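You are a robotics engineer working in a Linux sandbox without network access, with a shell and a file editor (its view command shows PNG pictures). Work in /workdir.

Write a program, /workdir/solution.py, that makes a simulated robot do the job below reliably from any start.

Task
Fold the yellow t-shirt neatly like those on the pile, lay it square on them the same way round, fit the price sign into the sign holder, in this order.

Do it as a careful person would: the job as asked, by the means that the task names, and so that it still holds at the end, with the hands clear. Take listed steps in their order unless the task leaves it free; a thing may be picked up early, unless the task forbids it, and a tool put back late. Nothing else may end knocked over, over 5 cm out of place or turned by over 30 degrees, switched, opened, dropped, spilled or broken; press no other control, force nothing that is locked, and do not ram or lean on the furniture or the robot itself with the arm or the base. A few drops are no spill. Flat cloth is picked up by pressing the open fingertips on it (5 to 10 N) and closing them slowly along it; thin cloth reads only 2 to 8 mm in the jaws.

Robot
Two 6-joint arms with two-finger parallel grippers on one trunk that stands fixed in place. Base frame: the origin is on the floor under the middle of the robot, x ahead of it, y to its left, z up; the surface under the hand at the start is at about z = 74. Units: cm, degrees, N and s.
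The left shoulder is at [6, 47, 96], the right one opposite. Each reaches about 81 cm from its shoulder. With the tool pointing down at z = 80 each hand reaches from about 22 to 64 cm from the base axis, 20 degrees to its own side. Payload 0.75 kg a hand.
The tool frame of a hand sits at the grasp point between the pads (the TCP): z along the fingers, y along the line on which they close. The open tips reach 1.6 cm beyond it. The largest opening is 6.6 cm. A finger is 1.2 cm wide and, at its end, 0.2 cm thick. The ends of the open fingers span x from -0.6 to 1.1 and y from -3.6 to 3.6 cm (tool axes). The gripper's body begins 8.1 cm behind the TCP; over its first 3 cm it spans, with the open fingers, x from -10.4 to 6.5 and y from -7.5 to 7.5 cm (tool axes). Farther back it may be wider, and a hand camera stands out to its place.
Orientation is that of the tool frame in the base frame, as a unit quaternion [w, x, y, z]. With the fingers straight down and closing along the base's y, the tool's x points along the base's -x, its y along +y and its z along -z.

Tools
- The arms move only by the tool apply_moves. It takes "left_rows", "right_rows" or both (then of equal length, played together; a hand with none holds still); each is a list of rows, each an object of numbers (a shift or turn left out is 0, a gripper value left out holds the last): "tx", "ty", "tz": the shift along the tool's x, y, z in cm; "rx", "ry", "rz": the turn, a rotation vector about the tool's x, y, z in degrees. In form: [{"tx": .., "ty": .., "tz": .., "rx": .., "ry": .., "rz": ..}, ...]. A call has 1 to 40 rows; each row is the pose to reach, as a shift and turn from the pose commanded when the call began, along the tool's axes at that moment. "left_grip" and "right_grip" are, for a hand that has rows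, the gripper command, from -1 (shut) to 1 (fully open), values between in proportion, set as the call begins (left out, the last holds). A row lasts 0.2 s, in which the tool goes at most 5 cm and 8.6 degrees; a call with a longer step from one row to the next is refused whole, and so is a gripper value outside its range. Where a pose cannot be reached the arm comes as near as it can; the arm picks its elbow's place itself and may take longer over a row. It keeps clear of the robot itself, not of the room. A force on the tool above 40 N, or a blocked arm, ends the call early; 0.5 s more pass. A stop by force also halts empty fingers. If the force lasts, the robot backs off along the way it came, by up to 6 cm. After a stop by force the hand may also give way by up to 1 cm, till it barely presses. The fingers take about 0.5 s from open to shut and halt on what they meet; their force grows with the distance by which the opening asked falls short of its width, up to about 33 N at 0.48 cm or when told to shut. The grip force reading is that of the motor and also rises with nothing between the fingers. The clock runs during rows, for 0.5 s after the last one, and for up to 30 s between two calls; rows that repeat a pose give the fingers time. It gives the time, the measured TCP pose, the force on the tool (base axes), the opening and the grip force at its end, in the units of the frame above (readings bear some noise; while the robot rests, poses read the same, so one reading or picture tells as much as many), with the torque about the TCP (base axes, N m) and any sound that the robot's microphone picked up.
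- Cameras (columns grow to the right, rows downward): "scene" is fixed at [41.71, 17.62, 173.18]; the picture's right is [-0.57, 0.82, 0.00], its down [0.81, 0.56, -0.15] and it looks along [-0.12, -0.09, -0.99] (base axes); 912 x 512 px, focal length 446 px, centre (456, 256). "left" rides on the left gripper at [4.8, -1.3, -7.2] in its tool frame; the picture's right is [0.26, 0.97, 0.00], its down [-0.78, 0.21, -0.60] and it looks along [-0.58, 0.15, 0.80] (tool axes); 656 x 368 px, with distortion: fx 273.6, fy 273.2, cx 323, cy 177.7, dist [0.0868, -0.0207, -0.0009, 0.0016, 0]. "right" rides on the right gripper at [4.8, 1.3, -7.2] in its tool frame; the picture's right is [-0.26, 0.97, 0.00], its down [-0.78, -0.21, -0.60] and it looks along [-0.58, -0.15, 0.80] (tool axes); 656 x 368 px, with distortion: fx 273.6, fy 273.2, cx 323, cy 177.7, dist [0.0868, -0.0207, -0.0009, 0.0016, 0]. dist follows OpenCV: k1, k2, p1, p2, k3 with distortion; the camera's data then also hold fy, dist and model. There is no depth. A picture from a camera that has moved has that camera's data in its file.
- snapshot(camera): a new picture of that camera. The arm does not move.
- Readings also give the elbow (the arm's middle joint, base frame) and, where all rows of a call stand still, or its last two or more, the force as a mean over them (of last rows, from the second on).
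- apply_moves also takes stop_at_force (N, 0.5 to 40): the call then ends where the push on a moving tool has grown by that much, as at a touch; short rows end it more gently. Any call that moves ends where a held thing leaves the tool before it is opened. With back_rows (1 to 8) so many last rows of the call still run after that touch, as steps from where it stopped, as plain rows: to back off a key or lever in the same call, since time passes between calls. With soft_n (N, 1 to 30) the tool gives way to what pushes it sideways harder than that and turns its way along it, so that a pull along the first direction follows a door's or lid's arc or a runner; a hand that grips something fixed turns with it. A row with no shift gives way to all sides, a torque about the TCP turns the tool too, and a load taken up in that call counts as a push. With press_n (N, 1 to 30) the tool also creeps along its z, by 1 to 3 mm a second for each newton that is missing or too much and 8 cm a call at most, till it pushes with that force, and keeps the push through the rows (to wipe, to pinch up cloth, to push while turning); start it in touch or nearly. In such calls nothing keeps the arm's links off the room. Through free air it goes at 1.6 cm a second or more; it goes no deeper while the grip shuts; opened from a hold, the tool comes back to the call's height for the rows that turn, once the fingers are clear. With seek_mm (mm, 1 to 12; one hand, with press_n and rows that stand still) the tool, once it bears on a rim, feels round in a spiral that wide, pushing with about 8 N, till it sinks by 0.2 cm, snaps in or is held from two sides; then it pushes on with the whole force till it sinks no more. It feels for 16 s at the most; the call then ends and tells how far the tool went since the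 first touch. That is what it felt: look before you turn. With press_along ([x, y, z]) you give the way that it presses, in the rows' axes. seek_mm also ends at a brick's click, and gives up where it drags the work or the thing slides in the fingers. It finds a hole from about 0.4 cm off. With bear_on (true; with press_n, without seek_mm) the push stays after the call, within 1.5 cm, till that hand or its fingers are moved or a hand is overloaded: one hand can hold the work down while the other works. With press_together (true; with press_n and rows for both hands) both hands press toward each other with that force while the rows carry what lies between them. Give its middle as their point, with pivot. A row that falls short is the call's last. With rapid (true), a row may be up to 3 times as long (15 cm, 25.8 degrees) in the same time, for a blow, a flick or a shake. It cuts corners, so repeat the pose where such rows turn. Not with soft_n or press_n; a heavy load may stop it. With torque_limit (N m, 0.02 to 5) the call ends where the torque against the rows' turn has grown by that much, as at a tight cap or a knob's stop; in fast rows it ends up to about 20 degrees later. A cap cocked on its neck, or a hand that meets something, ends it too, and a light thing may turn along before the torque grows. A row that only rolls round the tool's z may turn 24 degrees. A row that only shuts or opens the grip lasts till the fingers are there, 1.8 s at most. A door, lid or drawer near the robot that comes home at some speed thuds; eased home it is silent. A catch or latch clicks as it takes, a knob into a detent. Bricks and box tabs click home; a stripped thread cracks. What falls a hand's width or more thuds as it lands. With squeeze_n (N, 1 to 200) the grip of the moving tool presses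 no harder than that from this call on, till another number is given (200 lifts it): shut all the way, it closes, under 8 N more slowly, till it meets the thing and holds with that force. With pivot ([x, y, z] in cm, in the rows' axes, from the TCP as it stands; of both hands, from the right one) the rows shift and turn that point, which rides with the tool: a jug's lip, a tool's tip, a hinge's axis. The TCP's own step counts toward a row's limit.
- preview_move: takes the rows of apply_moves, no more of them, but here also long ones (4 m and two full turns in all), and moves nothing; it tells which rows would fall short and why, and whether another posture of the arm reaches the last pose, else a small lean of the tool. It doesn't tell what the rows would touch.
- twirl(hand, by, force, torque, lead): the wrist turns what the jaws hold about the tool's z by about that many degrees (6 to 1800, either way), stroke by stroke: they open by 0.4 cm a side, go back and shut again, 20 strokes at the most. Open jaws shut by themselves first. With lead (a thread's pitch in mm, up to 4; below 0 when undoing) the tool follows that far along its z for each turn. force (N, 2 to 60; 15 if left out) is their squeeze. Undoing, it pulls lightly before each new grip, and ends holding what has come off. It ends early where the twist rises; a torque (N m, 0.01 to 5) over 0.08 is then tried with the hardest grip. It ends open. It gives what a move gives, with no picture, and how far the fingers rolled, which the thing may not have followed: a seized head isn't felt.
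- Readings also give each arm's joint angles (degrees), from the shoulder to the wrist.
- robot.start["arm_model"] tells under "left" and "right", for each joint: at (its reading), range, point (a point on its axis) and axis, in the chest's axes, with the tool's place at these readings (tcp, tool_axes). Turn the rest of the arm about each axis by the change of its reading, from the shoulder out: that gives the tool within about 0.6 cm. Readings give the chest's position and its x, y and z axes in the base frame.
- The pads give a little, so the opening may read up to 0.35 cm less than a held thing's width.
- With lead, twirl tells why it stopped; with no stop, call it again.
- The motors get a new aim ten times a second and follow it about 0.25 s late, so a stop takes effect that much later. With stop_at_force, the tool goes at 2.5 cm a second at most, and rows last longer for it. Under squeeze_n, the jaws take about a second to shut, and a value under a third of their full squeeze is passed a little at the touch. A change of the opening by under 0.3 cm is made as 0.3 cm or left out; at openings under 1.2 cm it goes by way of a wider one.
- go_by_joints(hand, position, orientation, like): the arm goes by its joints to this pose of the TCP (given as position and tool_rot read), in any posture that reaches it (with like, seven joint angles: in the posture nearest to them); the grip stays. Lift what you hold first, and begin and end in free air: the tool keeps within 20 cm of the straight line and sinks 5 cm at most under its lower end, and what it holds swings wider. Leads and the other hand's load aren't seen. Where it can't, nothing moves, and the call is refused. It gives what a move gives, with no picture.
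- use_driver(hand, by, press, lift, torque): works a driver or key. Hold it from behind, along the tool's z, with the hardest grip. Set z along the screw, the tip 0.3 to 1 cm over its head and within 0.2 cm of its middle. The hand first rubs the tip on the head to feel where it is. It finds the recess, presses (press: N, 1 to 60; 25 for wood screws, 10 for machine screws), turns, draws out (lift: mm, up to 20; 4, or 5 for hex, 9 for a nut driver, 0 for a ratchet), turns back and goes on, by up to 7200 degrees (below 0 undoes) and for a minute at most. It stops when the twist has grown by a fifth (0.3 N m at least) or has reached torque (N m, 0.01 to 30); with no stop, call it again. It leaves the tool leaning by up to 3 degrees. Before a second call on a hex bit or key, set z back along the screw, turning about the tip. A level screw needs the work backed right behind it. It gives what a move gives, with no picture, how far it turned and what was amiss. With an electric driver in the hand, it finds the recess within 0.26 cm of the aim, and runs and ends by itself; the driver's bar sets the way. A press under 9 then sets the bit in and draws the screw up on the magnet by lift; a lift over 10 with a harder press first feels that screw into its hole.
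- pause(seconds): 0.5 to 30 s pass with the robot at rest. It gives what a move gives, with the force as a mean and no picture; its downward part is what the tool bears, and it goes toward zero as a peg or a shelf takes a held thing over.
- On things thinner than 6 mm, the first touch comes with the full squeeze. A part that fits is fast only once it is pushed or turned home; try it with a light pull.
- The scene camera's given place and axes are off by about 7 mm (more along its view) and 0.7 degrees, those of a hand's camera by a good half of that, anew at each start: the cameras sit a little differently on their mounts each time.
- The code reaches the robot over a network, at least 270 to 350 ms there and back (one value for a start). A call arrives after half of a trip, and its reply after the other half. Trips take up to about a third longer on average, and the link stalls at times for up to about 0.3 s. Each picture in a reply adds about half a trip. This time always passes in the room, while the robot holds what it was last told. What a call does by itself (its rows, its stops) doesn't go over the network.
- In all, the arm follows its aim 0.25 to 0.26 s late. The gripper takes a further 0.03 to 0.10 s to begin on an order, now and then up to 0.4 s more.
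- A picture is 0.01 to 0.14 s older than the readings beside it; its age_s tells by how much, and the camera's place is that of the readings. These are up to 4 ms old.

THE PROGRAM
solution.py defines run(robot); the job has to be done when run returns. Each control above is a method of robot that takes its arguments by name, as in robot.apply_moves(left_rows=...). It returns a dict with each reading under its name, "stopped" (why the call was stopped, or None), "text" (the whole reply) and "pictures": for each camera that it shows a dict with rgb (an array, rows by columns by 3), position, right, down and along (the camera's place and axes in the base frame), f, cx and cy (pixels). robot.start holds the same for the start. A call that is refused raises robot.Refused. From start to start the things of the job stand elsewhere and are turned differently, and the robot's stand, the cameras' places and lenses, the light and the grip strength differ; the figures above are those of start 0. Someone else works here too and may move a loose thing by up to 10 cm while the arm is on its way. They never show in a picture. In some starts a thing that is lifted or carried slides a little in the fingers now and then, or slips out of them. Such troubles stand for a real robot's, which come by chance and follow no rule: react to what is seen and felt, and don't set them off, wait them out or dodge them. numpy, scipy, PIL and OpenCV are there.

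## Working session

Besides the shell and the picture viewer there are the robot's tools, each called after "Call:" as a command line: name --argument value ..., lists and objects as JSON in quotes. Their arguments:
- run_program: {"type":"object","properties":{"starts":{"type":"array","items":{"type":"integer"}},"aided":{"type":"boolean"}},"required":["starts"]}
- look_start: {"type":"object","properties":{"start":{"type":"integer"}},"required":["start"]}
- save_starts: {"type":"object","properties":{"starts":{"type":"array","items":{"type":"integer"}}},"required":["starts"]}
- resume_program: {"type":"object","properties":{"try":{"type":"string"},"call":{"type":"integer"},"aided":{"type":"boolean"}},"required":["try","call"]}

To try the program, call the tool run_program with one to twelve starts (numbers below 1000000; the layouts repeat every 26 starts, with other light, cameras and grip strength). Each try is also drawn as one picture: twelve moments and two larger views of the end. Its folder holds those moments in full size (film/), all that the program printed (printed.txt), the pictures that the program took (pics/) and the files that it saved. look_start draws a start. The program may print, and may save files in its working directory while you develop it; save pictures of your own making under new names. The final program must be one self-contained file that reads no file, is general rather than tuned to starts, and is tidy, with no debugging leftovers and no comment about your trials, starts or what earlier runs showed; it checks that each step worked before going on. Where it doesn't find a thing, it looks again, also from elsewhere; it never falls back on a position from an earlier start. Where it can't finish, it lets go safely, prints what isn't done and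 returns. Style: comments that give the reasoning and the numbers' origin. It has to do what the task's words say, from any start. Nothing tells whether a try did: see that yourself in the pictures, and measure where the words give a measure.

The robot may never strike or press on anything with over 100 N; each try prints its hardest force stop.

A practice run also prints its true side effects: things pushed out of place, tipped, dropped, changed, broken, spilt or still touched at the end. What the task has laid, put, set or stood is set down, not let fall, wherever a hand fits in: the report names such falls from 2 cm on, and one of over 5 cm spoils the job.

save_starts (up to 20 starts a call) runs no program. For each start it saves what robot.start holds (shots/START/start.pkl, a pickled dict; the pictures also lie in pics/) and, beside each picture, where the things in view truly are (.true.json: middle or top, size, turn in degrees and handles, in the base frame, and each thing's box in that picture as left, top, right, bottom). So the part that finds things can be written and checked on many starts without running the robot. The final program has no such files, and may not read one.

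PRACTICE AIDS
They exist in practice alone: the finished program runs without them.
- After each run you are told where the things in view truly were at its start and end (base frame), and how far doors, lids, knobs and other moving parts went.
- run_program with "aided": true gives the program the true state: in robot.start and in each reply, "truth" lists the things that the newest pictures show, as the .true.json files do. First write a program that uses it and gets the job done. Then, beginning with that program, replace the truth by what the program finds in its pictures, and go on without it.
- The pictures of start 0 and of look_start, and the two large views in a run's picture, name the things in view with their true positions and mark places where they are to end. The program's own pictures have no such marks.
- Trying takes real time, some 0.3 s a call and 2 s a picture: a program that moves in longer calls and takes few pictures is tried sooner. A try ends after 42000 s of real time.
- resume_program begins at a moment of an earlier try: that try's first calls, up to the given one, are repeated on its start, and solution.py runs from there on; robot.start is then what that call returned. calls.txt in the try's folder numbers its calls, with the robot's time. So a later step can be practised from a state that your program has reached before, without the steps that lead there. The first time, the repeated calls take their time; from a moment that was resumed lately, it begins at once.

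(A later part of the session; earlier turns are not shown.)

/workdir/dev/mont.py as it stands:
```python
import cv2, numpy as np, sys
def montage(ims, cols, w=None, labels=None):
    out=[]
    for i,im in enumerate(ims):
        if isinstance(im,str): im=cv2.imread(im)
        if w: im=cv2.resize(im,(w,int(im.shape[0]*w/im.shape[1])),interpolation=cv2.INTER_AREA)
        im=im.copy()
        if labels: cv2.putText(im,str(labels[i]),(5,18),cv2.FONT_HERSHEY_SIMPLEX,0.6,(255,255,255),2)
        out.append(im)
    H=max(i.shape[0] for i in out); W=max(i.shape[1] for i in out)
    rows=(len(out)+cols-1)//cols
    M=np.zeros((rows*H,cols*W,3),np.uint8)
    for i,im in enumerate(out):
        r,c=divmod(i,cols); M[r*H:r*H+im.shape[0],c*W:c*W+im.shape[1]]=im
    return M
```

View /workdir/view/m1.jpg

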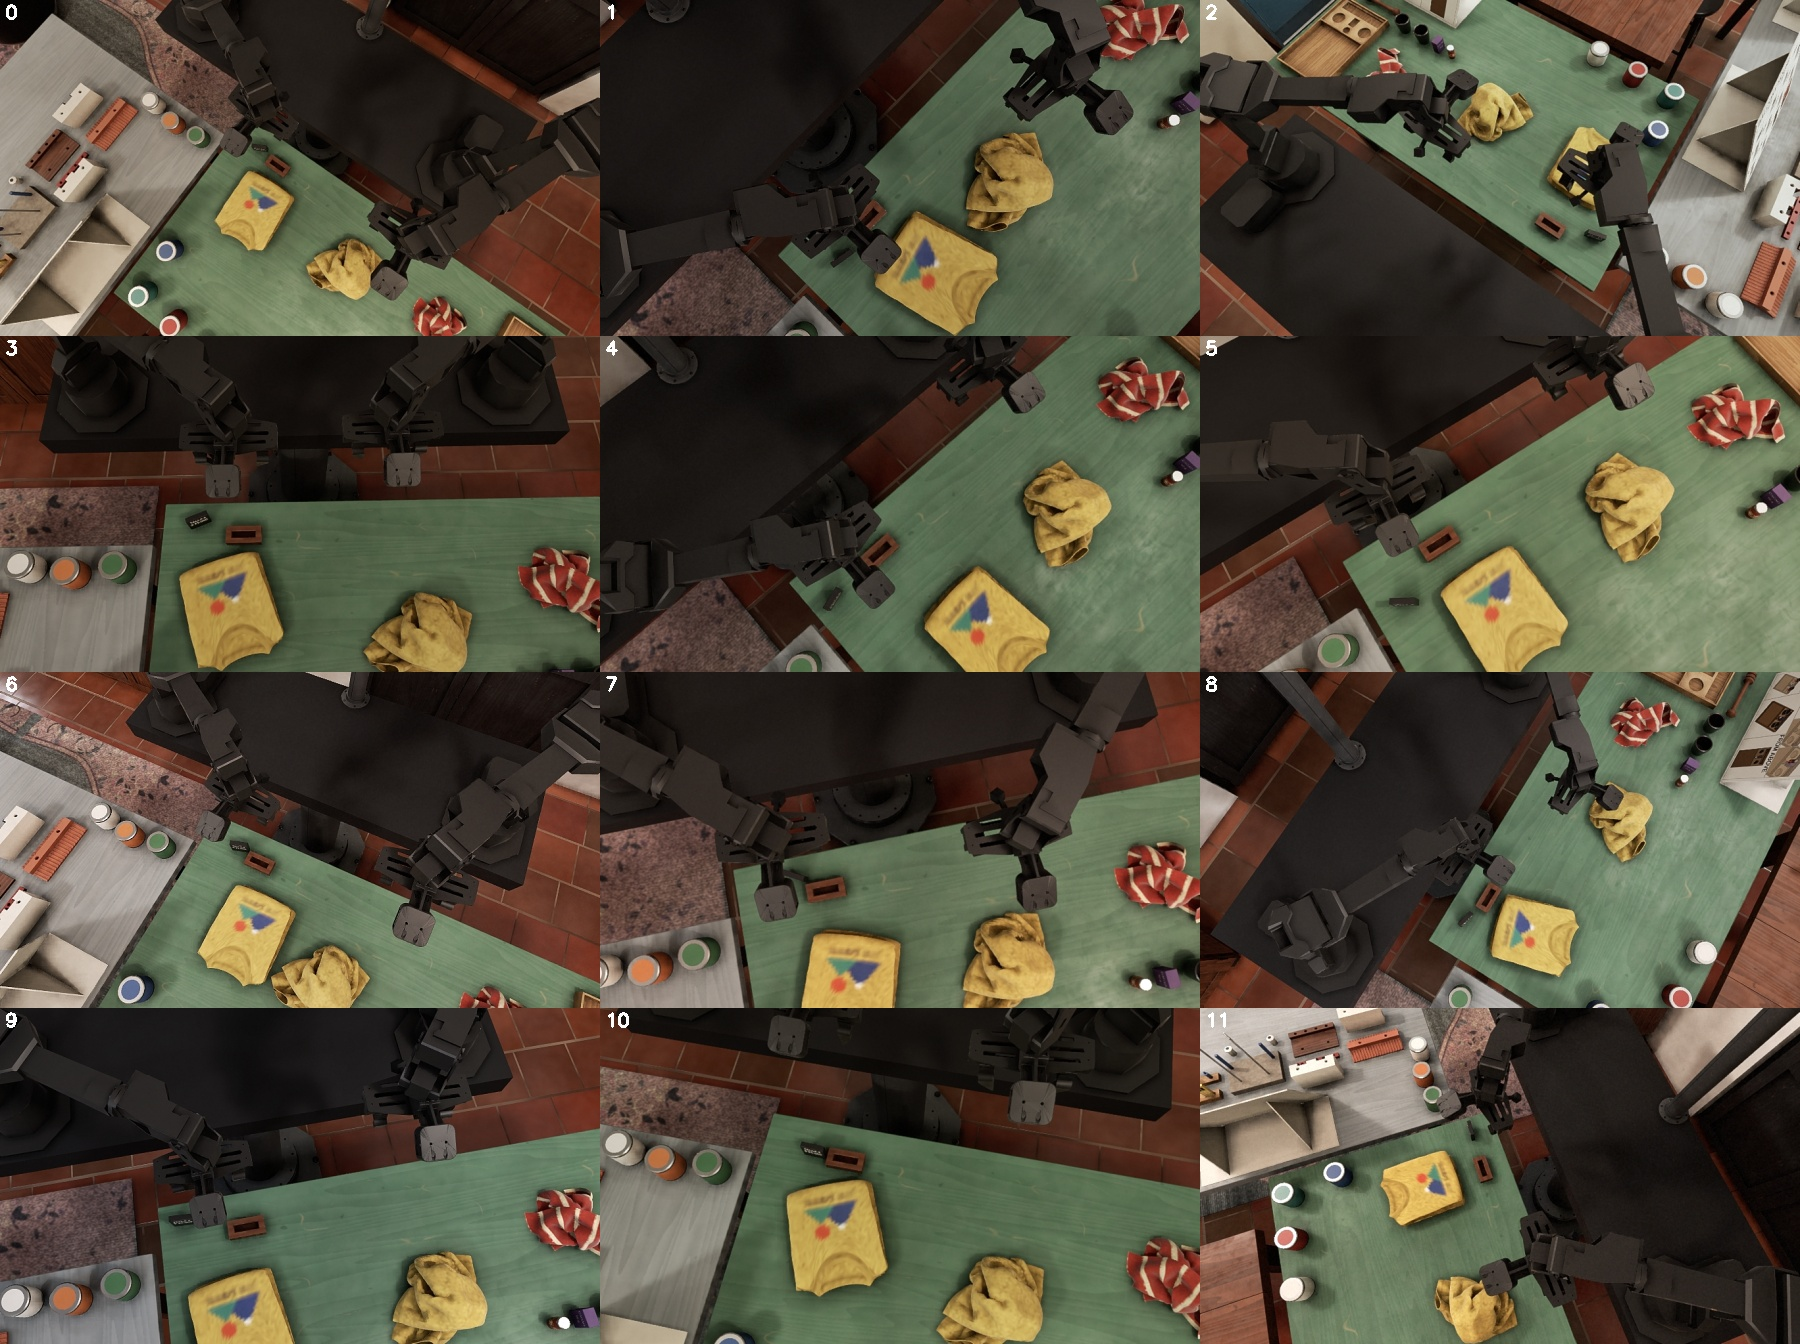

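View /workdir/view/m2.jpg

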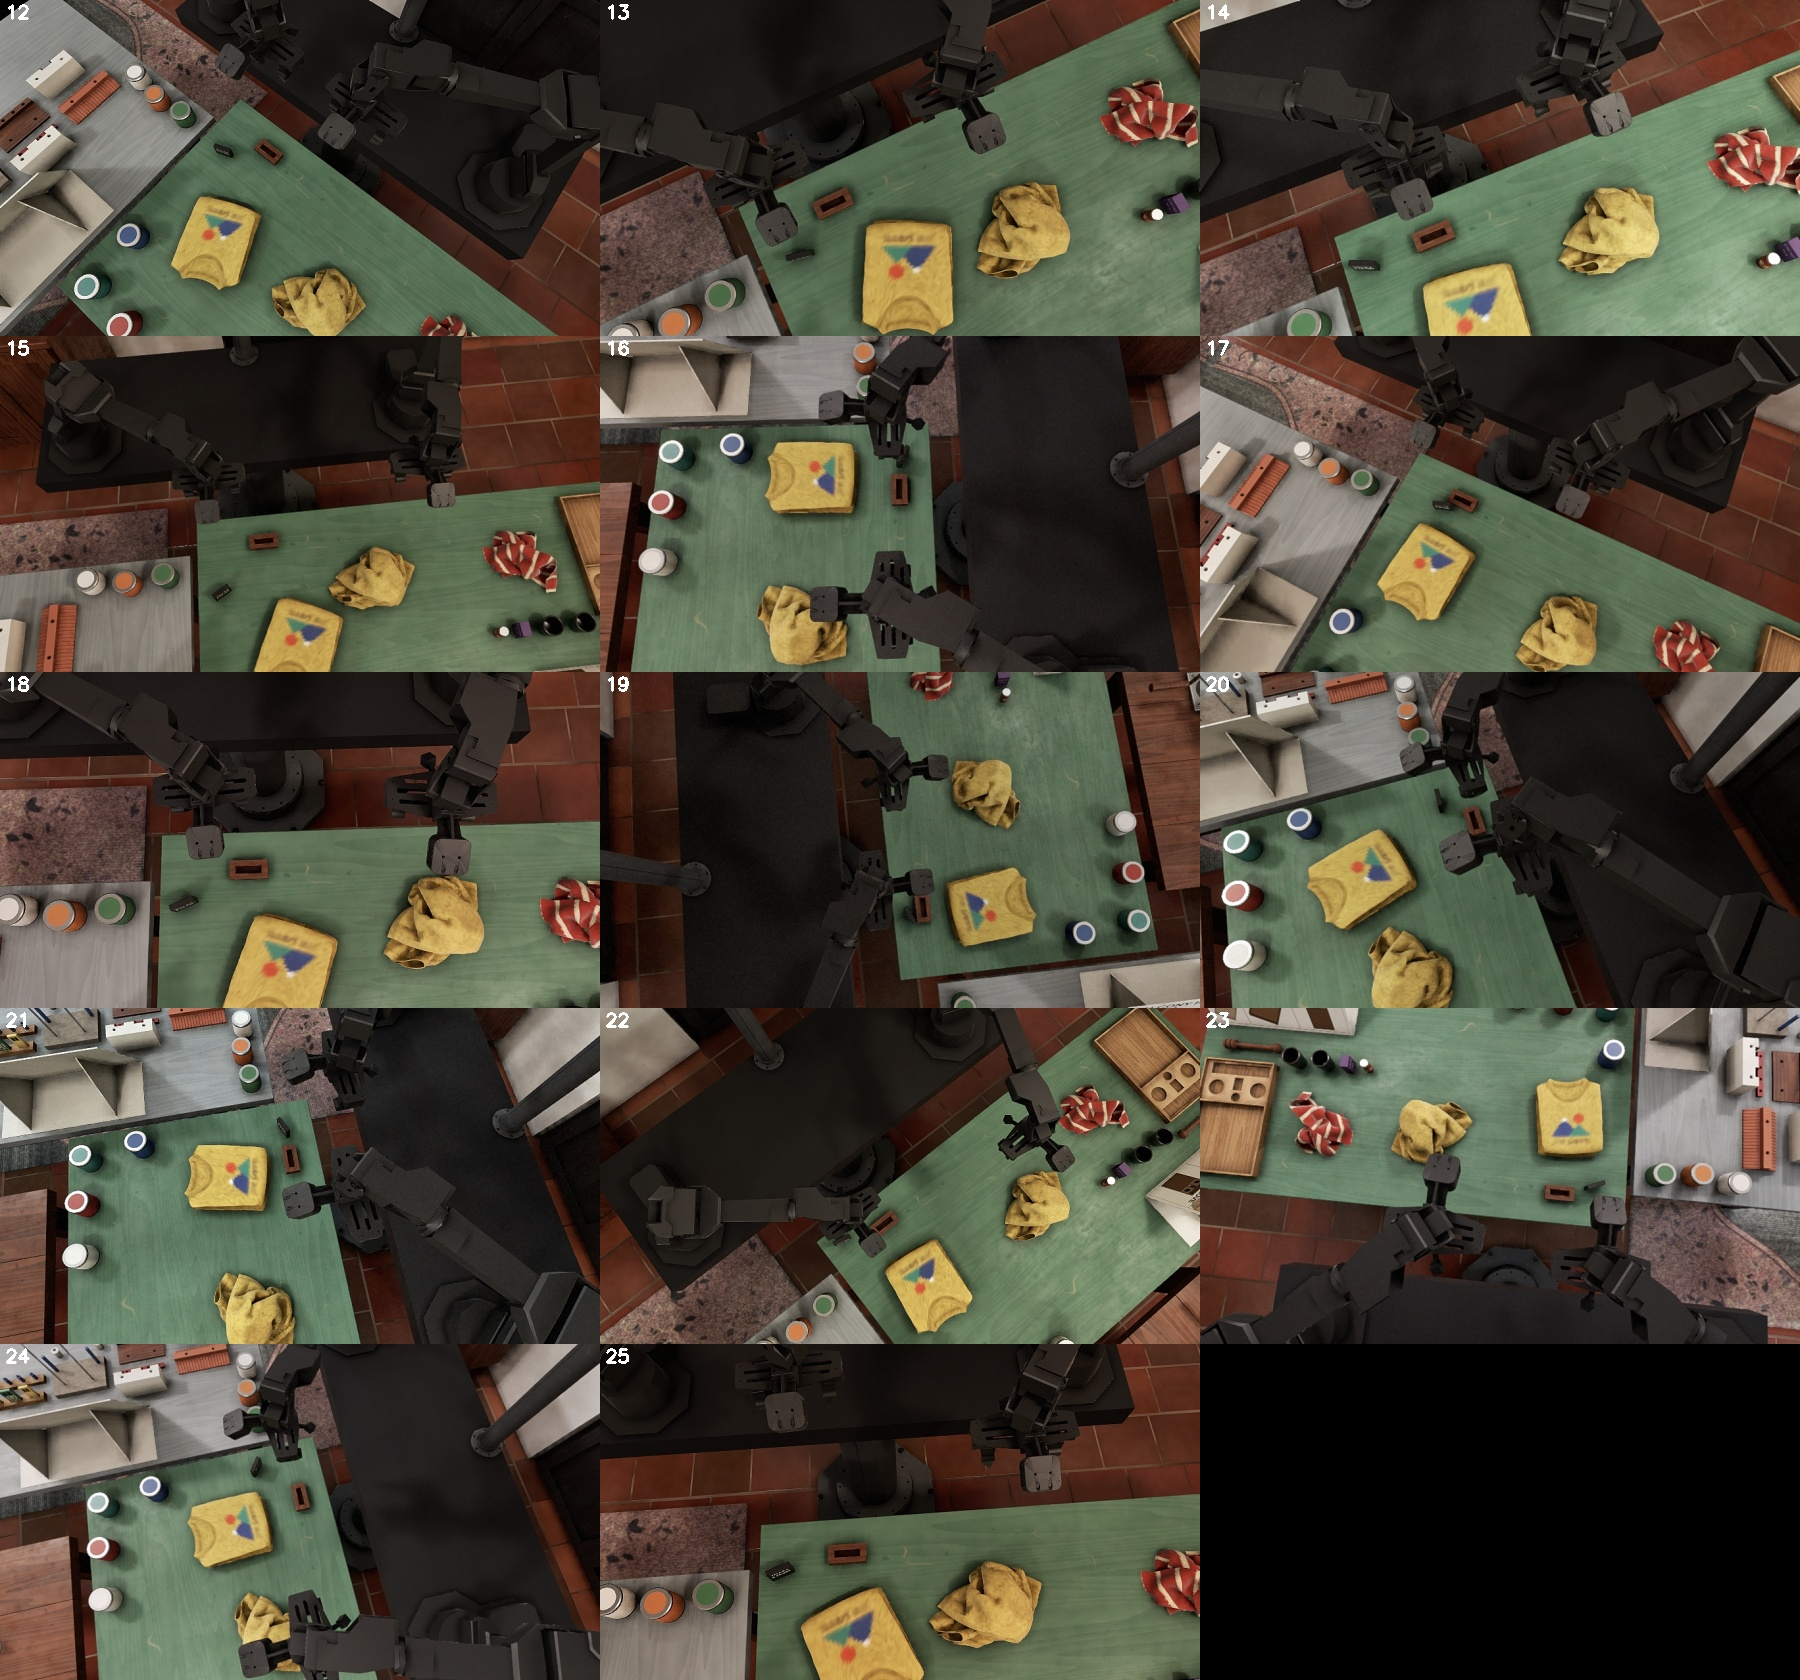

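```bash
cd /workdir; which gcc g++ cc clang rustc go tcc as ld; python3 --version; pip list 2>/dev/null | head -60; lscpu | head -20; df -h . | tail -1
cat > dev/geo.py <<'E'
import numpy as np, cv2
def project(p,P):
    P=np.asarray(P,float); d=P-np.asarray(p['position'])
    z=d@np.asarray(p['along']); x=d@np.asarray(p['right'])/z; y=d@np.asarray(p['down'])/z
    if 'dist' in p:
        k1,k2,p1,p2,k3=p['dist']; r2=np.minimum(x*x+y*y,3.0); g=1+k1*r2+k2*r2*r2+k3*r2**3
        x,y=x*g+2*p1*x*y+p2*(r2+2*x*x), y*g+p1*(r2+2*y*y)+2*p2*x*y
    u=p['f']*x+p['cx']; v=p.get('fy',p['f'])*y+p['cy']
    return np.stack([np.where(z>0,u,-1e4),np.where(z>0,v,-1e4)],-1)
def top(p,z=74,x0=15,x1=105,y0=-40,y1=85,s=6):
    X,Y=np.meshgrid(x1-np.arange(int((x1-x0)*s))/s,y1-np.arange(int((y1-y0)*s))/s,indexing='ij')
    uv=project(p,np.stack([X,Y,np.full_like(X,z)],-1)).astype(np.float32)
    return cv2.remap(p['rgb'],uv[...,0],uv[...,1],cv2.INTER_CUBIC)
def grid(im,x1=105,y1=85,s=6,step=10):
    im=im.copy(); H,W=im.shape[:2]
    for x in range(-100,200,step):
        r=int((x1-x)*s)
        if 0<=r<H: cv2.line(im,(0,r),(12,r),(255,255,255),1); cv2.putText(im,str(x),(14,r+4),0,0.4,(255,255,255),1)
        for y in range(-100,200,step):
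            c=int((y1-y)*s)
            if 0<=r<H and 0<=c<W: cv2.circle(im,(c,r),1,(255,255,255),-1)
    for y in range(-100,200,step):
        c=int((y1-y)*s)
        if 0<=c<W: cv2.putText(im,str(y),(c-8,H-5),0,0.4,(255,255,255),1)
    return im
E
python3 -c "
import sys; sys.path.insert(0,'dev')
from mont import *; from geo import *
import json,pickle
ims=[]
L=[2,8,19,22]
for i in L:
    d=pickle.load(open(f'shots/{i}/start.pkl','rb'))
    im=grid(top(d['pictures']['scene']))
    for sy in (47,-47):
        for r in (60,74): cv2.circle(im,(int((85-sy)*6),int((105-6)*6)),r*6,(255,0,255),1)
    ims.append(im[...,::-1])
cv2.imwrite('view/a.jpg',montage(ims,2,None,L))
ims=[]
for i in [1,5,13,14,25,4]:
    d=pickle.load(open(f'shots/{i}/start.pkl','rb'))
    t=[t for t in json.load(open(f'shots/{i}/pics/000_scene.true.json'))['things'] if t['name']=='yellow t-shirt'][0]
    c=t['centre']; print(i,[np.round(np.array(o)-c,1).tolist() for o in t['own_corners']],np.round(np.array(t['neck'])-c,1))
    im=top(d['pictures']['scene'],77,c[0]-16,c[0]+16,c[1]-16,c[1]+16,16)
    for k,o in enumerate(t['own_corners']+[t['neck']]):
        cv2.putText(im,str(k),(int((c[1]+16-o[1])*16),int((c[0]+16-o[0])*16)),0,0.6,(255,0,0),2)
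    ims.append(im[...,::-1])
cv2.imwrite('view/b.jpg',montage(ims,3))
"
```

```text
Python 3.13.15
/dev/vda        252G  1.5G   80G   2% /
1 [[-8.1, 2.1, -3.0], [-1.0, 0.9, -3.0], [0.1, -11.4, -3.1], [-2.1, 9.1, -3.1]] [ 6.  -5.5 -2.7]
5 [[-7.0, -4.5, -3.0], [-1.4, -0.1, -3.0], [8.4, -7.6, -3.1], [-8.2, 4.6, -3.1]] [ 8.1  0.8 -2.7]
13 [[-8.4, 0.5, -3.0], [-1.2, 0.7, -3.0], [2.3, -11.1, -3.1], [-3.9, 8.5, -3.1]] [ 7.  -4.1 -2.7]
14 [[-8.2, 1.8, -3.0], [-1.1, 0.8, -3.0], [0.5, -11.4, -3.1], [-2.5, 9.0, -3.1]] [ 6.2 -5.3 -2.7]
25 [[-8.2, 1.2, -3.0], [-1.1, 0.8, -3.0], [1.4, -11.3, -3.1], [-3.1, 8.8, -3.1]] [ 6.6 -4.7 -2.7]
4 [[-8.1, -2.1, -3.0], [-1.3, 0.3, -3.0], [5.7, -9.9, -3.1], [-6.4, 6.9, -3.1]] [ 7.9 -1.8 -2.7]which: no gcc in (/usr/local/sbin:/usr/local/bin:/usr/sbin:/usr/bin:/sbin:/bin)
which: no g++ in (/usr/local/sbin:/usr/local/bin:/usr/sbin:/usr/bin:/sbin:/bin)
which: no cc in (/usr/local/sbin:/usr/local/bin:/usr/sbin:/usr/bin:/sbin:/bin)
which: no clang in (/usr/local/sbin:/usr/local/bin:/usr/sbin:/usr/bin:/sbin:/bin)
which: no rustc in (/usr/local/sbin:/usr/local/bin:/usr/sbin:/usr/bin:/sbin:/bin)
which: no go in (/usr/local/sbin:/usr/local/bin:/usr/sbin:/usr/bin:/sbin:/bin)
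which: no tcc in (/usr/local/sbin:/usr/local/bin:/usr/sbin:/usr/bin:/sbin:/bin)
which: no as in (/usr/local/sbin:/usr/local/bin:/usr/sbin:/usr/bin:/sbin:/bin)
which: no ld in (/usr/local/sbin:/usr/local/bin:/usr/sbin:/usr/bin:/sbin:/bin)
bash: lscpu: command not found
```

View /workdir/view/a.jpg

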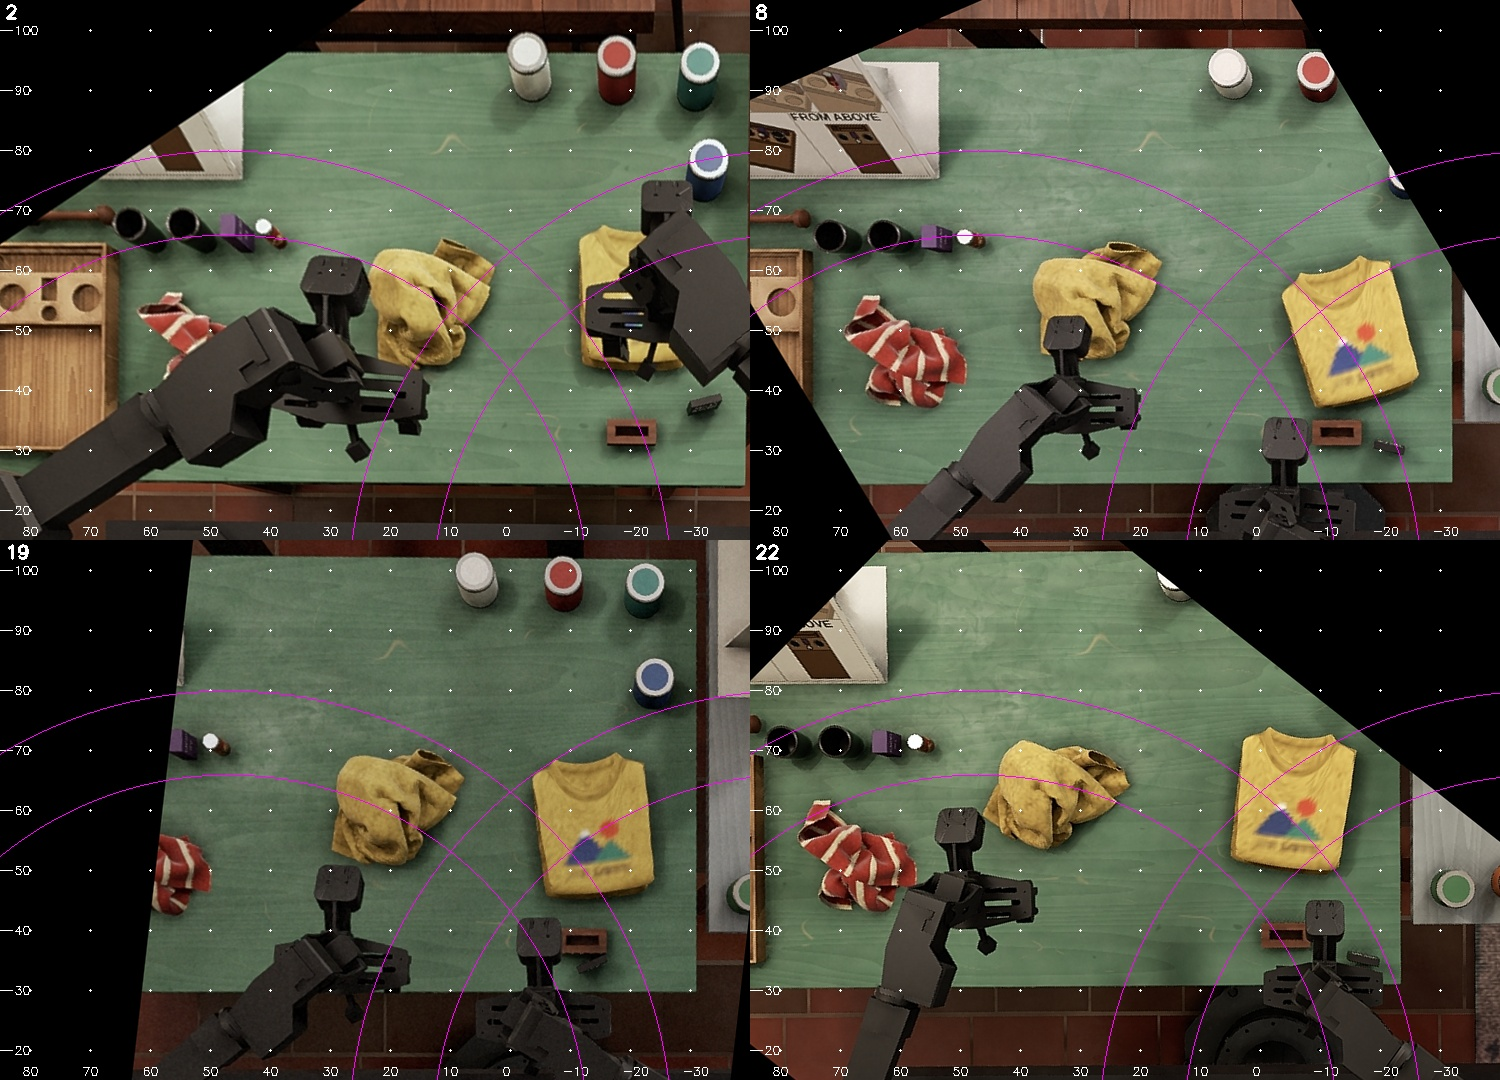

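View /workdir/view/b.jpg

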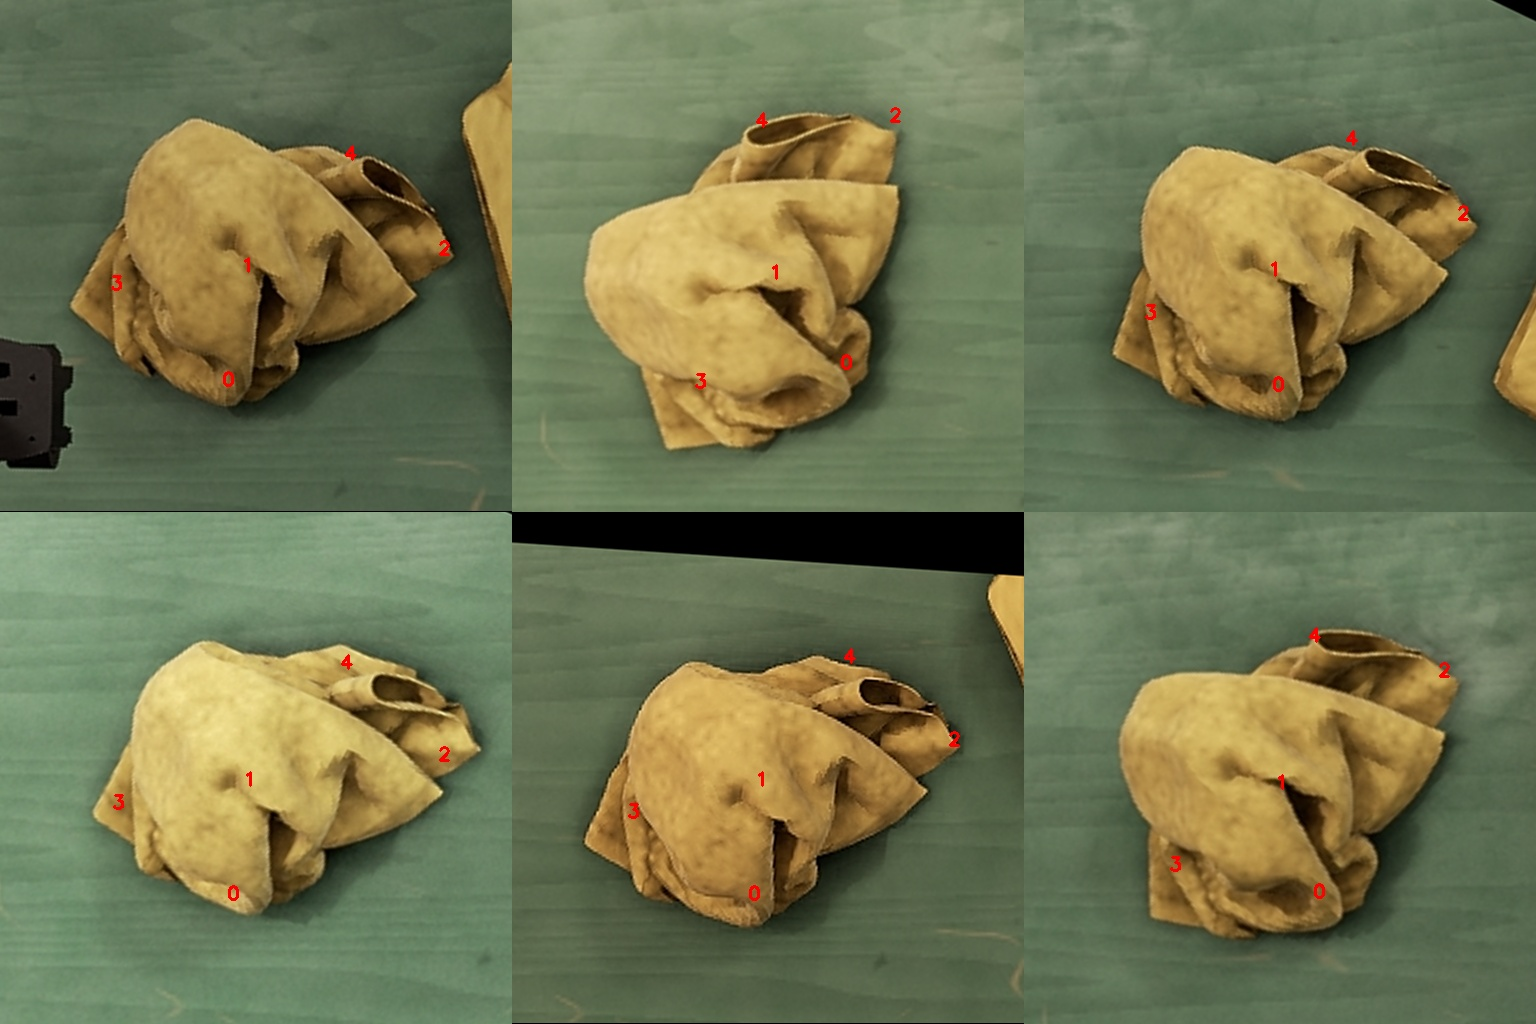

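```bash
cd /workdir; cat > dev/lib0.py <<'E'
import numpy as np, cv2, time, pickle
from scipy.spatial.transform import Rotation as Rot, Slerp
def unit(v):
    v=np.asarray(v,float); return v/np.linalg.norm(v)
def qrot(q): return Rot.from_quat([q[1],q[2],q[3],q[0]])
def frame(z,y):
    z=unit(z); y=np.asarray(y,float); y=unit(y-z*(y@z)); return Rot.from_matrix(np.stack([np.cross(y,z),y,z],1))
def aim(heading,tilt=0,roll=0):
    """fingers lean by tilt from straight down toward heading; camera on the outer/upper side at roll 0"""
    h=np.radians(heading); t=np.radians(tilt)
    return frame([np.cos(h)*np.sin(t),np.sin(h)*np.sin(t),-np.cos(t)],[-np.sin(h),np.cos(h),0])*Rot.from_euler('z',roll,degrees=True)
SH={'left':np.array([6,47,96.]),'right':np.array([6,-47,96.])}
def bearing(h,p):
    d=np.asarray(p,float)[:2]-SH[h][:2]; return np.degrees(np.arctan2(d[1],d[0]))
class Bot:
    def __init__(s,robot):
        s.r=robot; s.last=robot.start; s.truth=robot.start.get('truth')
        s.cmd={h:s.pose(h) for h in SH}; s.n=0; s.t0=time.time(); s.pics=dict(robot.start.get('pictures',{}))
    def pose(s,h): return np.array(s.last[h+'_position'],float),qrot(s.last[h+'_tool_rot'])
    def took(s,res,tag=''):
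        if 'left_position' in res: s.last=res
        if res.get('truth'): s.truth=res['truth']
        s.n+=1
        s.pics.update(res.get('pictures') or {})
        L=s.last
        print(f"[{s.n} {tag} t={L['clock']} w={time.time()-s.t0:.0f}]",res.get('stopped'),list((res.get('pictures') or {}).keys()),
          ' | '.join(f"{h[0]} {L[h+'_position']} err {np.round(s.pose(h)[0]-s.cmd[h][0],1)} {np.degrees((s.pose(h)[1]*s.cmd[h][1].inv()).magnitude()):.1f} F{L[h+'_ft_force']} o{L[h+'_opening']} g{L[h+'_grip_force']}" for h in SH))
        extra=[l for l in res['text'].split('\n') if not l.startswith(('clock','left_','right_','chest'))]
        if extra: print('     ',extra)
        return res
    def path(s,paths,grips={},tag='',**kw):
        n=max(len(p) for p in paths.values())
        paths={h:list(p)+[p[-1]]*(n-len(p)) for h,p in paths.items()}
        for i in range(0,n,40):
            a={}
            for h,p in paths.items():
                p0,R0=s.cmd[h]; rows=[]
                for q,R in p[i:i+40]:
                    t=R0.inv().apply(np.asarray(q,float)-p0); r=(R0.inv()*R).as_rotvec(degrees=True)
                    rows.append(dict(zip(('tx','ty','tz','rx','ry','rz'),map(float,np.round([*t,*r],3)))))
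                a[h+'_rows']=rows
                if h in grips: a[h+'_grip']=float(grips[h])
            res=s.r.apply_moves(**a,**kw)
            for h,p in paths.items(): s.cmd[h]=(np.array(p[i:i+40][-1][0],float),p[i:i+40][-1][1])
            s.took(res,tag)
            for h in paths:
                if res['stopped'] or np.linalg.norm(s.pose(h)[0]-s.cmd[h][0])>3: s.cmd[h]=s.pose(h)
            if res['stopped']: break
        return res
    def line(s,h,way,step=4.,turn=8.,start=None):
        p0,R0=start or s.cmd[h]; out=[]
        for p,R in way:
            p=p0 if p is None else np.asarray(p,float); R=R0 if R is None else R
            rv=(R0.inv()*R).as_rotvec()
            n=max(1,int(np.ceil(max(np.linalg.norm(p-p0)/step,np.degrees(np.linalg.norm(rv))/turn))))
            out+=[(p0+(p-p0)*k/n,R0*Rot.from_rotvec(rv*k/n)) for k in range(1,n+1)]
            p0,R0=p,R
        return out
    def go(s,h,p=None,R=None,grip=None,step=4.,hold=0,**kw):
        l=s.line(h,[(p,R)],step); l+=[l[-1]]*hold
        return s.path({h:l},{} if grip is None else {h:grip},**kw)
    def snap(s,c):
        res=s.r.snapshot(camera=c); s.n+=1
        if res.get('truth'): s.truth=res['truth']
        s.pics.update(res['pictures']); return res['pictures'][c]
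    def thing(s,name):
        T=s.truth['things'] if isinstance(s.truth,dict) else s.truth
        return [t for t in T if t['name']==name]
E
cat > dev/e1.py <<'E'
def run(robot):
    b=Bot(robot)
    print(type(b.truth), b.truth)
    t=b.thing('yellow t-shirt')[0]
    c=np.array(t['centre'])
    h='left'
    R=aim(bearing(h,c),15)
    b.go(h,[c[0],c[1],92],R,1,tag='above')
    print(b.last['text'])
    b.go(h,[c[0],c[1],79],R,step=2,tag='down')
    b.go(h,None,None,-1,hold=4,tag='shut')
    b.go(h,[c[0],c[1],100],aim(bearing(h,c),40),tag='lift')
    p=[45,20,130]
    b.go(h,p,aim(bearing(h,p),80),tag='lift')
    print(b.thing('yellow t-shirt'))
    b.go('right',[28,-22,110],aim(65,50),tag='look')
    b.snap('scene'); b.snap('right'); b.snap('left')
    print(b.thing('yellow t-shirt'))
E
cat dev/lib0.py dev/e1.py > solution.py
```

```text
(no output)
```

Call:
run_program --starts '[19]' --aided true

```text
start 19: the program ran to its end; ended at 17 s after 9 calls; force stops 0; side effects: fair tee is still touched; picture: runs/004_start19/film.png
truly, at the start (base frame, cm): yellow t-shirt middle [60.5, 17.1, 77.2], its own corners (two of the hem, then the upper outer ends) [[52.3, 16.2, 74.2], [59.3, 17.6, 74.2], [64.7, 6.5, 74.1], [55.3, 24.9, 74.1]], the middle of its top edge [68.1, 14.2, 74.5], 19% lying open; price sign middle [34.6, -15.6, 76.5], turned -66.0 degrees; sign holder top [38.5, -14.0, 74.6], turned -90.0 degrees; folded yellow t-shirt middle [57.4, -16.0, 77.1], turned -83.0 degrees; folded yellow t-shirt middle [57.5, -15.3, 75.0], turned -86.0 degrees
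truly, at the end (base frame, cm): yellow t-shirt middle [49.0, 17.6, 123.8], its own corners (two of the hem, then the upper outer ends) [[46.1, 14.3, 114.2], [49.0, 16.6, 120.4], [53.6, 8.5, 126.8], [47.6, 17.9, 106.0]], the middle of its top edge [56.3, 12.7, 123.2], 12% lying open; price sign middle [34.6, -15.6, 76.5], turned -66.0 degrees; sign holder top [38.5, -14.0, 74.6], turned -90.0 degrees; lacquer tin middle [46.0, -41.0, 77.1], turned 0.0 degrees; folded yellow t-shirt middle [57.4, -16.0, 77.1], turned -83.0 degrees; folded yellow t-shirt middle [57.5, -15.3, 75.0], turned -86.0 degrees
t_grip_force: 0.1
left_joint angles: [28.9, 49.9, 0.0, 39.0, 0.3, 76.4, 0.1]
left_elbow: [29.51, 34.11, 110.79]
right_position: [27.23, -9.93, 107.66]
right_tool_rot: [-0.004, 0.0, 1.0, -0.005]
right_ft_force: [-0.2, 0.8, 1.1]
right_moment: [0.01, 0.02, 0.03]
right_opening: 6.61
right_grip_force: 0.1
right_joint angles: [60.2, 14.4, 0.0, 67.8, 0.1, 98.5, 60.1]
right_elbow: [12.59, -35.5, 123.61]
left joints allow a turn about the tool's z of: [170.0, -170.0]
chest position: [-0.0, -0.0, 95.99]
chest axes: [[1.0, 0.0, 0.0], [0.0, 1.0, 0.0], [0.0, 0.0, 1.0]]
[2 down t=4.7 w=8] None [] l [60.52, 16.83, 79.83] err [ 0.  -0.3  0.8] 0.5 F[1.0, -1.2, 2.5] o6.61 g0.0 | r [27.23, -9.94, 107.65] err [ 0.  0. -0.] 0.1 F[0.8, 0.2, 0.5] o6.61 g0.1
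      ["left joints allow a turn about the tool's z of: [170.0, -170.0]"]
[3 shut t=7.7 w=41] None [] l [60.37, 16.92, 79.3] err [-0.1 -0.2  0.3] 0.4 F[-3.4, 2.2, 0.4] o1.1 g22.4 | r [27.24, -9.95, 107.65] err [ 0. -0. -0.] 0.1 F[0.3, 0.7, -0.6] o6.61 g0.2
      ["left joints allow a turn about the tool's z of: [170.0, -170.0]"]
[4 lift t=9.8 w=66] None [] l [60.6, 16.95, 97.87] err [ 0.1 -0.2 -2.1] 2.4 F[5.7, -4.1, 0.5] o1.1 g22.2 | r [27.24, -9.95, 107.65] err [ 0. -0. -0.] 0.1 F[-0.8, 0.3, -0.3] o6.61 g0.1
      ["left joints allow a turn about the tool's z of: [170.0, -170.0]"]
[5 lift t=12.4 w=92] None [] l [45.63, 20.22, 128.57] err [ 0.6  0.2 -1.4] 1.8 F[0.9, -1.0, 0.0] o1.07 g21.3 | r [27.24, -9.95, 107.65] err [ 0. -0. -0.] 0.1 F[-0.5, 0.8, 0.1] o6.61 g0.1
      ["left joints allow a turn about the tool's z of: [170.0, -170.0]"]
[{'name': 'yellow t-shirt', 'centre': [49.0, 17.5, 123.7], 'corners': [[53.2, 8.2, 127.5], [57.4, 13.0, 122.2], [50.0, 24.5, 124.5], [43.1, 22.1, 124.4]], 'top_z': 133.3, 'own_corners': [[46.1, 14.2, 114.1], [49.1, 16.6, 120.2], [53.5, 8.4, 126.8], [47.5, 17.6, 105.9]], 'lies_open': 0.12, 'neck': [56.0, 12.2, 123.2]}]
[6 look t=15.5 w=116] None [] l [45.55, 20.15, 128.68] err [ 0.5  0.1 -1.3] 1.6 F[1.4, -1.4, 0.0] o1.07 g22.1 | r [28.06, -21.9, 109.84] err [ 0.1  0.1 -0.2] 0.5 F[1.8, 1.3, 1.7] o6.61 g0.1
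      ["right joints allow a turn about the tool's z of: [220.0, -130.0]"]
[{'name': 'yellow t-shirt', 'centre': [49.0, 17.6, 123.8], 'corners': [[53.3, 8.4, 127.5], [57.6, 13.9, 122.1], [49.9, 24.5, 124.7], [42.8, 21.2, 123.7]], 'top_z': 133.4, 'own_corners': [[46.1, 14.3, 114.2], [49.0, 16.6, 120.4], [53.6, 8.5, 126.8], [47.6, 17.9, 106.0]], 'lies_open': 0.12, 'neck': [56.3, 12.7, 123.2]}]
```

```bash
cd /workdir; ls -R runs | tail -50
```

```text
runs:
002_start1
004_start19

runs/002_start1:
pics

runs/002_start1/pics:
000_left.json
000_left.png
000_right.json
000_right.png
000_scene.json
000_scene.png

runs/004_start19:
calls.txt
film
film.png
pics
printed.txt
solution.py

runs/004_start19/film:
00_0s.png
01_0s.png
02_8s.png
03_8s.png
04_8s.png
05_16s.png
06_16s.png
07_16s.png
08_16s.png
09_16s.png
10_17s.png
11_17s.png

runs/004_start19/pics:
000_left.json
000_left.png
000_right.json
000_right.png
000_scene.json
000_scene.png
009_scene.json
009_scene.png
010_right.json
010_right.png
011_left.json
011_left.png
```

View /workdir/runs/004_start19/film.png

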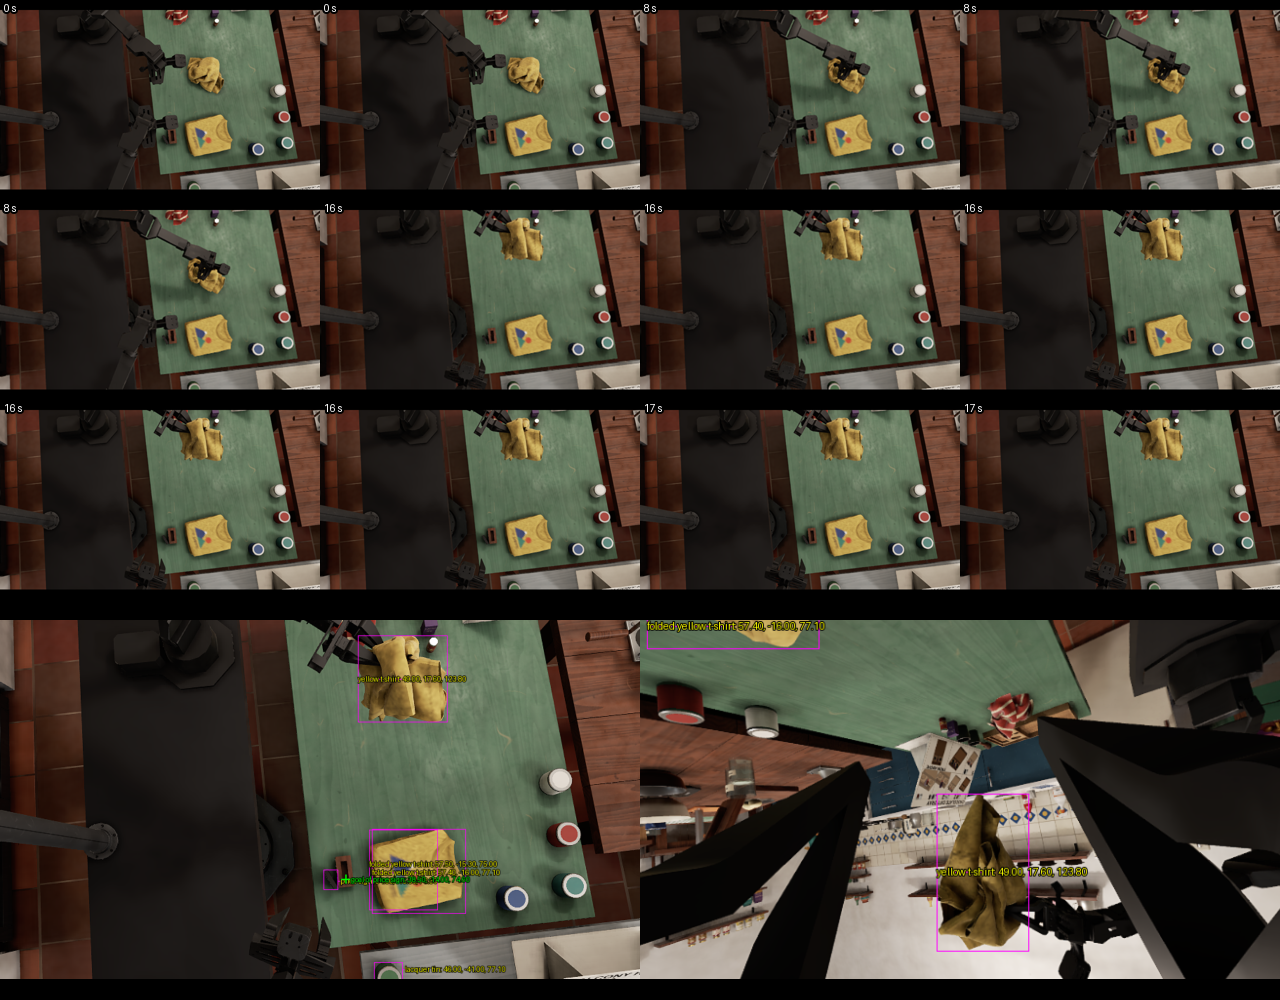

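```bash
cd /workdir; cat runs/004_start19/calls.txt; head -c 2500 runs/004_start19/printed.txt; python3 -c "
import sys; sys.path.insert(0,'dev')
from mont import *
import glob
cv2.imwrite('view/a.jpg',montage(sorted(glob.glob('runs/004_start19/pics/0[01][190]_*.png'))[3:],2))
"
```

```text
1 2.4 s apply_moves
2 4.7 s apply_moves
3 7.7 s apply_moves
4 9.8 s apply_moves
5 12.4 s apply_moves
6 15.5 s apply_moves
7 15.9 s snapshot
8 16.5 s snapshot
9 16.9 s snapshot
<class 'list'> [{'name': 'yellow t-shirt', 'centre': [60.5, 17.1, 77.2], 'corners': [[65.3, 5.3, 74.6], [66.9, 22.3, 79.8], [53.6, 27.1, 74.4], [51.3, 14.9, 75.3]], 'top_z': 84.4, 'own_corners': [[52.3, 16.2, 74.2], [59.3, 17.6, 74.2], [64.7, 6.5, 74.1], [55.3, 24.9, 74.1]], 'lies_open': 0.19, 'neck': [68.1, 14.2, 74.5]}, {'name': 'price sign', 'centre': [34.6, -15.6, 76.5], 'size': [5.0, 1.2, 5.0], 'yaw': -66.0, 'tilt': 0, 'foot_top_z': [74.0, 79.0]}, {'name': 'sign holder', 'top': [38.5, -14.0, 74.6], 'size': [5.3, 1.5], 'yaw': -90.0}, {'name': 'folded yellow t-shirt', 'centre': [57.4, -16.0, 77.1], 'size': [18.9, 22.9, 2.1], 'yaw': -83.0, 'tilt': 0, 'foot_top_z': [76.1, 78.2]}, {'name': 'folded yellow t-shirt', 'centre': [57.5, -15.3, 75.0], 'size': [18.9, 22.9, 2.1], 'yaw': -86.0, 'tilt': 0, 'foot_top_z': [73.8, 76.2]}]
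[1 above t=2.4 w=1] None [] l [60.15, 17.06, 92.04] err [-0.4 -0.   0. ] 0.4 F[-8.2, 4.3, -1.0] o6.61 g0.1 | r [27.23, -9.93, 107.66] err [0. 0. 0.] 0.1 F[-0.2, 0.8, 1.1] o6.61 g0.1
      ["left joints allow a turn about the tool's z of: [170.0, -170.0]"]
clock: 2.4
left_position: [60.15, 17.06, 92.04]
left_tool_rot: [0.124, 0.245, 0.961, -0.035]
left_ft_force: [-8.2, 4.3, -1.0]
left_moment: [-0.01, -0.13, 0.02]
left_opening: 6.61
left_grip_force: 0.1
left_joint angles: [28.9, 49.9, 0.0, 39.0, 0.3, 76.4, 0.1]
left_elbow: [29.51, 34.11, 110.79]
right_position: [27.23, -9.93, 107.66]
right_tool_rot: [-0.004, 0.0, 1.0, -0.005]
right_ft_force: [-0.2, 0.8, 1.1]
right_moment: [0.01, 0.02, 0.03]
right_opening: 6.61
right_grip_force: 0.1
right_joint angles: [60.2, 14.4, 0.0, 67.8, 0.1, 98.5, 60.1]
right_elbow: [12.59, -35.5, 123.61]
left joints allow a turn about the tool's z of: [170.0, -170.0]
chest position: [-0.0, -0.0, 95.99]
chest axes: [[1.0, 0.0, 0.0], [0.0, 1.0, 0.0], [0.0, 0.0, 1.0]]
[2 down t=4.7 w=8] None [] l [60.52, 16.83, 79.83] err [ 0.  -0.3  0.8] 0.5 F[1.0, -1.2, 2.5] o6.61 g0.0 | r [27.23, -9.94, 107.65] err [ 0.  0. -0.] 0.1 F[0.8, 0.2, 0.5] o6.61 g0.1
      ["left joints allow a turn about the tool's z of: [170.0, -170.0]"]
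[3 shut t=7.7 w=41] None [] l [60.37, 16.92, 79.3] err [-0.1 -0.2  0.3] 0.4 F[-3.4, 2.2, 0.4] o1.1 g22.4 | r [27.24, -9.95, 107.65] err [ 0. -0. -0.] 0.1 F[0.3, 0.7, -0.6] o6.61 g0.2
      ["left joints allow a turn about the tool's z of: [170.0, -170.0]"]
[4 lift t=9.8 w=66] None [] l [60.6, 16.95, 97.87] err [ 0.1 -0.2 -2.1] 2.4 F[5.7, -4.1, 0.5] o1.1 g22.2 | r [27.24, -9.95, 107.65] err [ 0. -0. -0.] 
```

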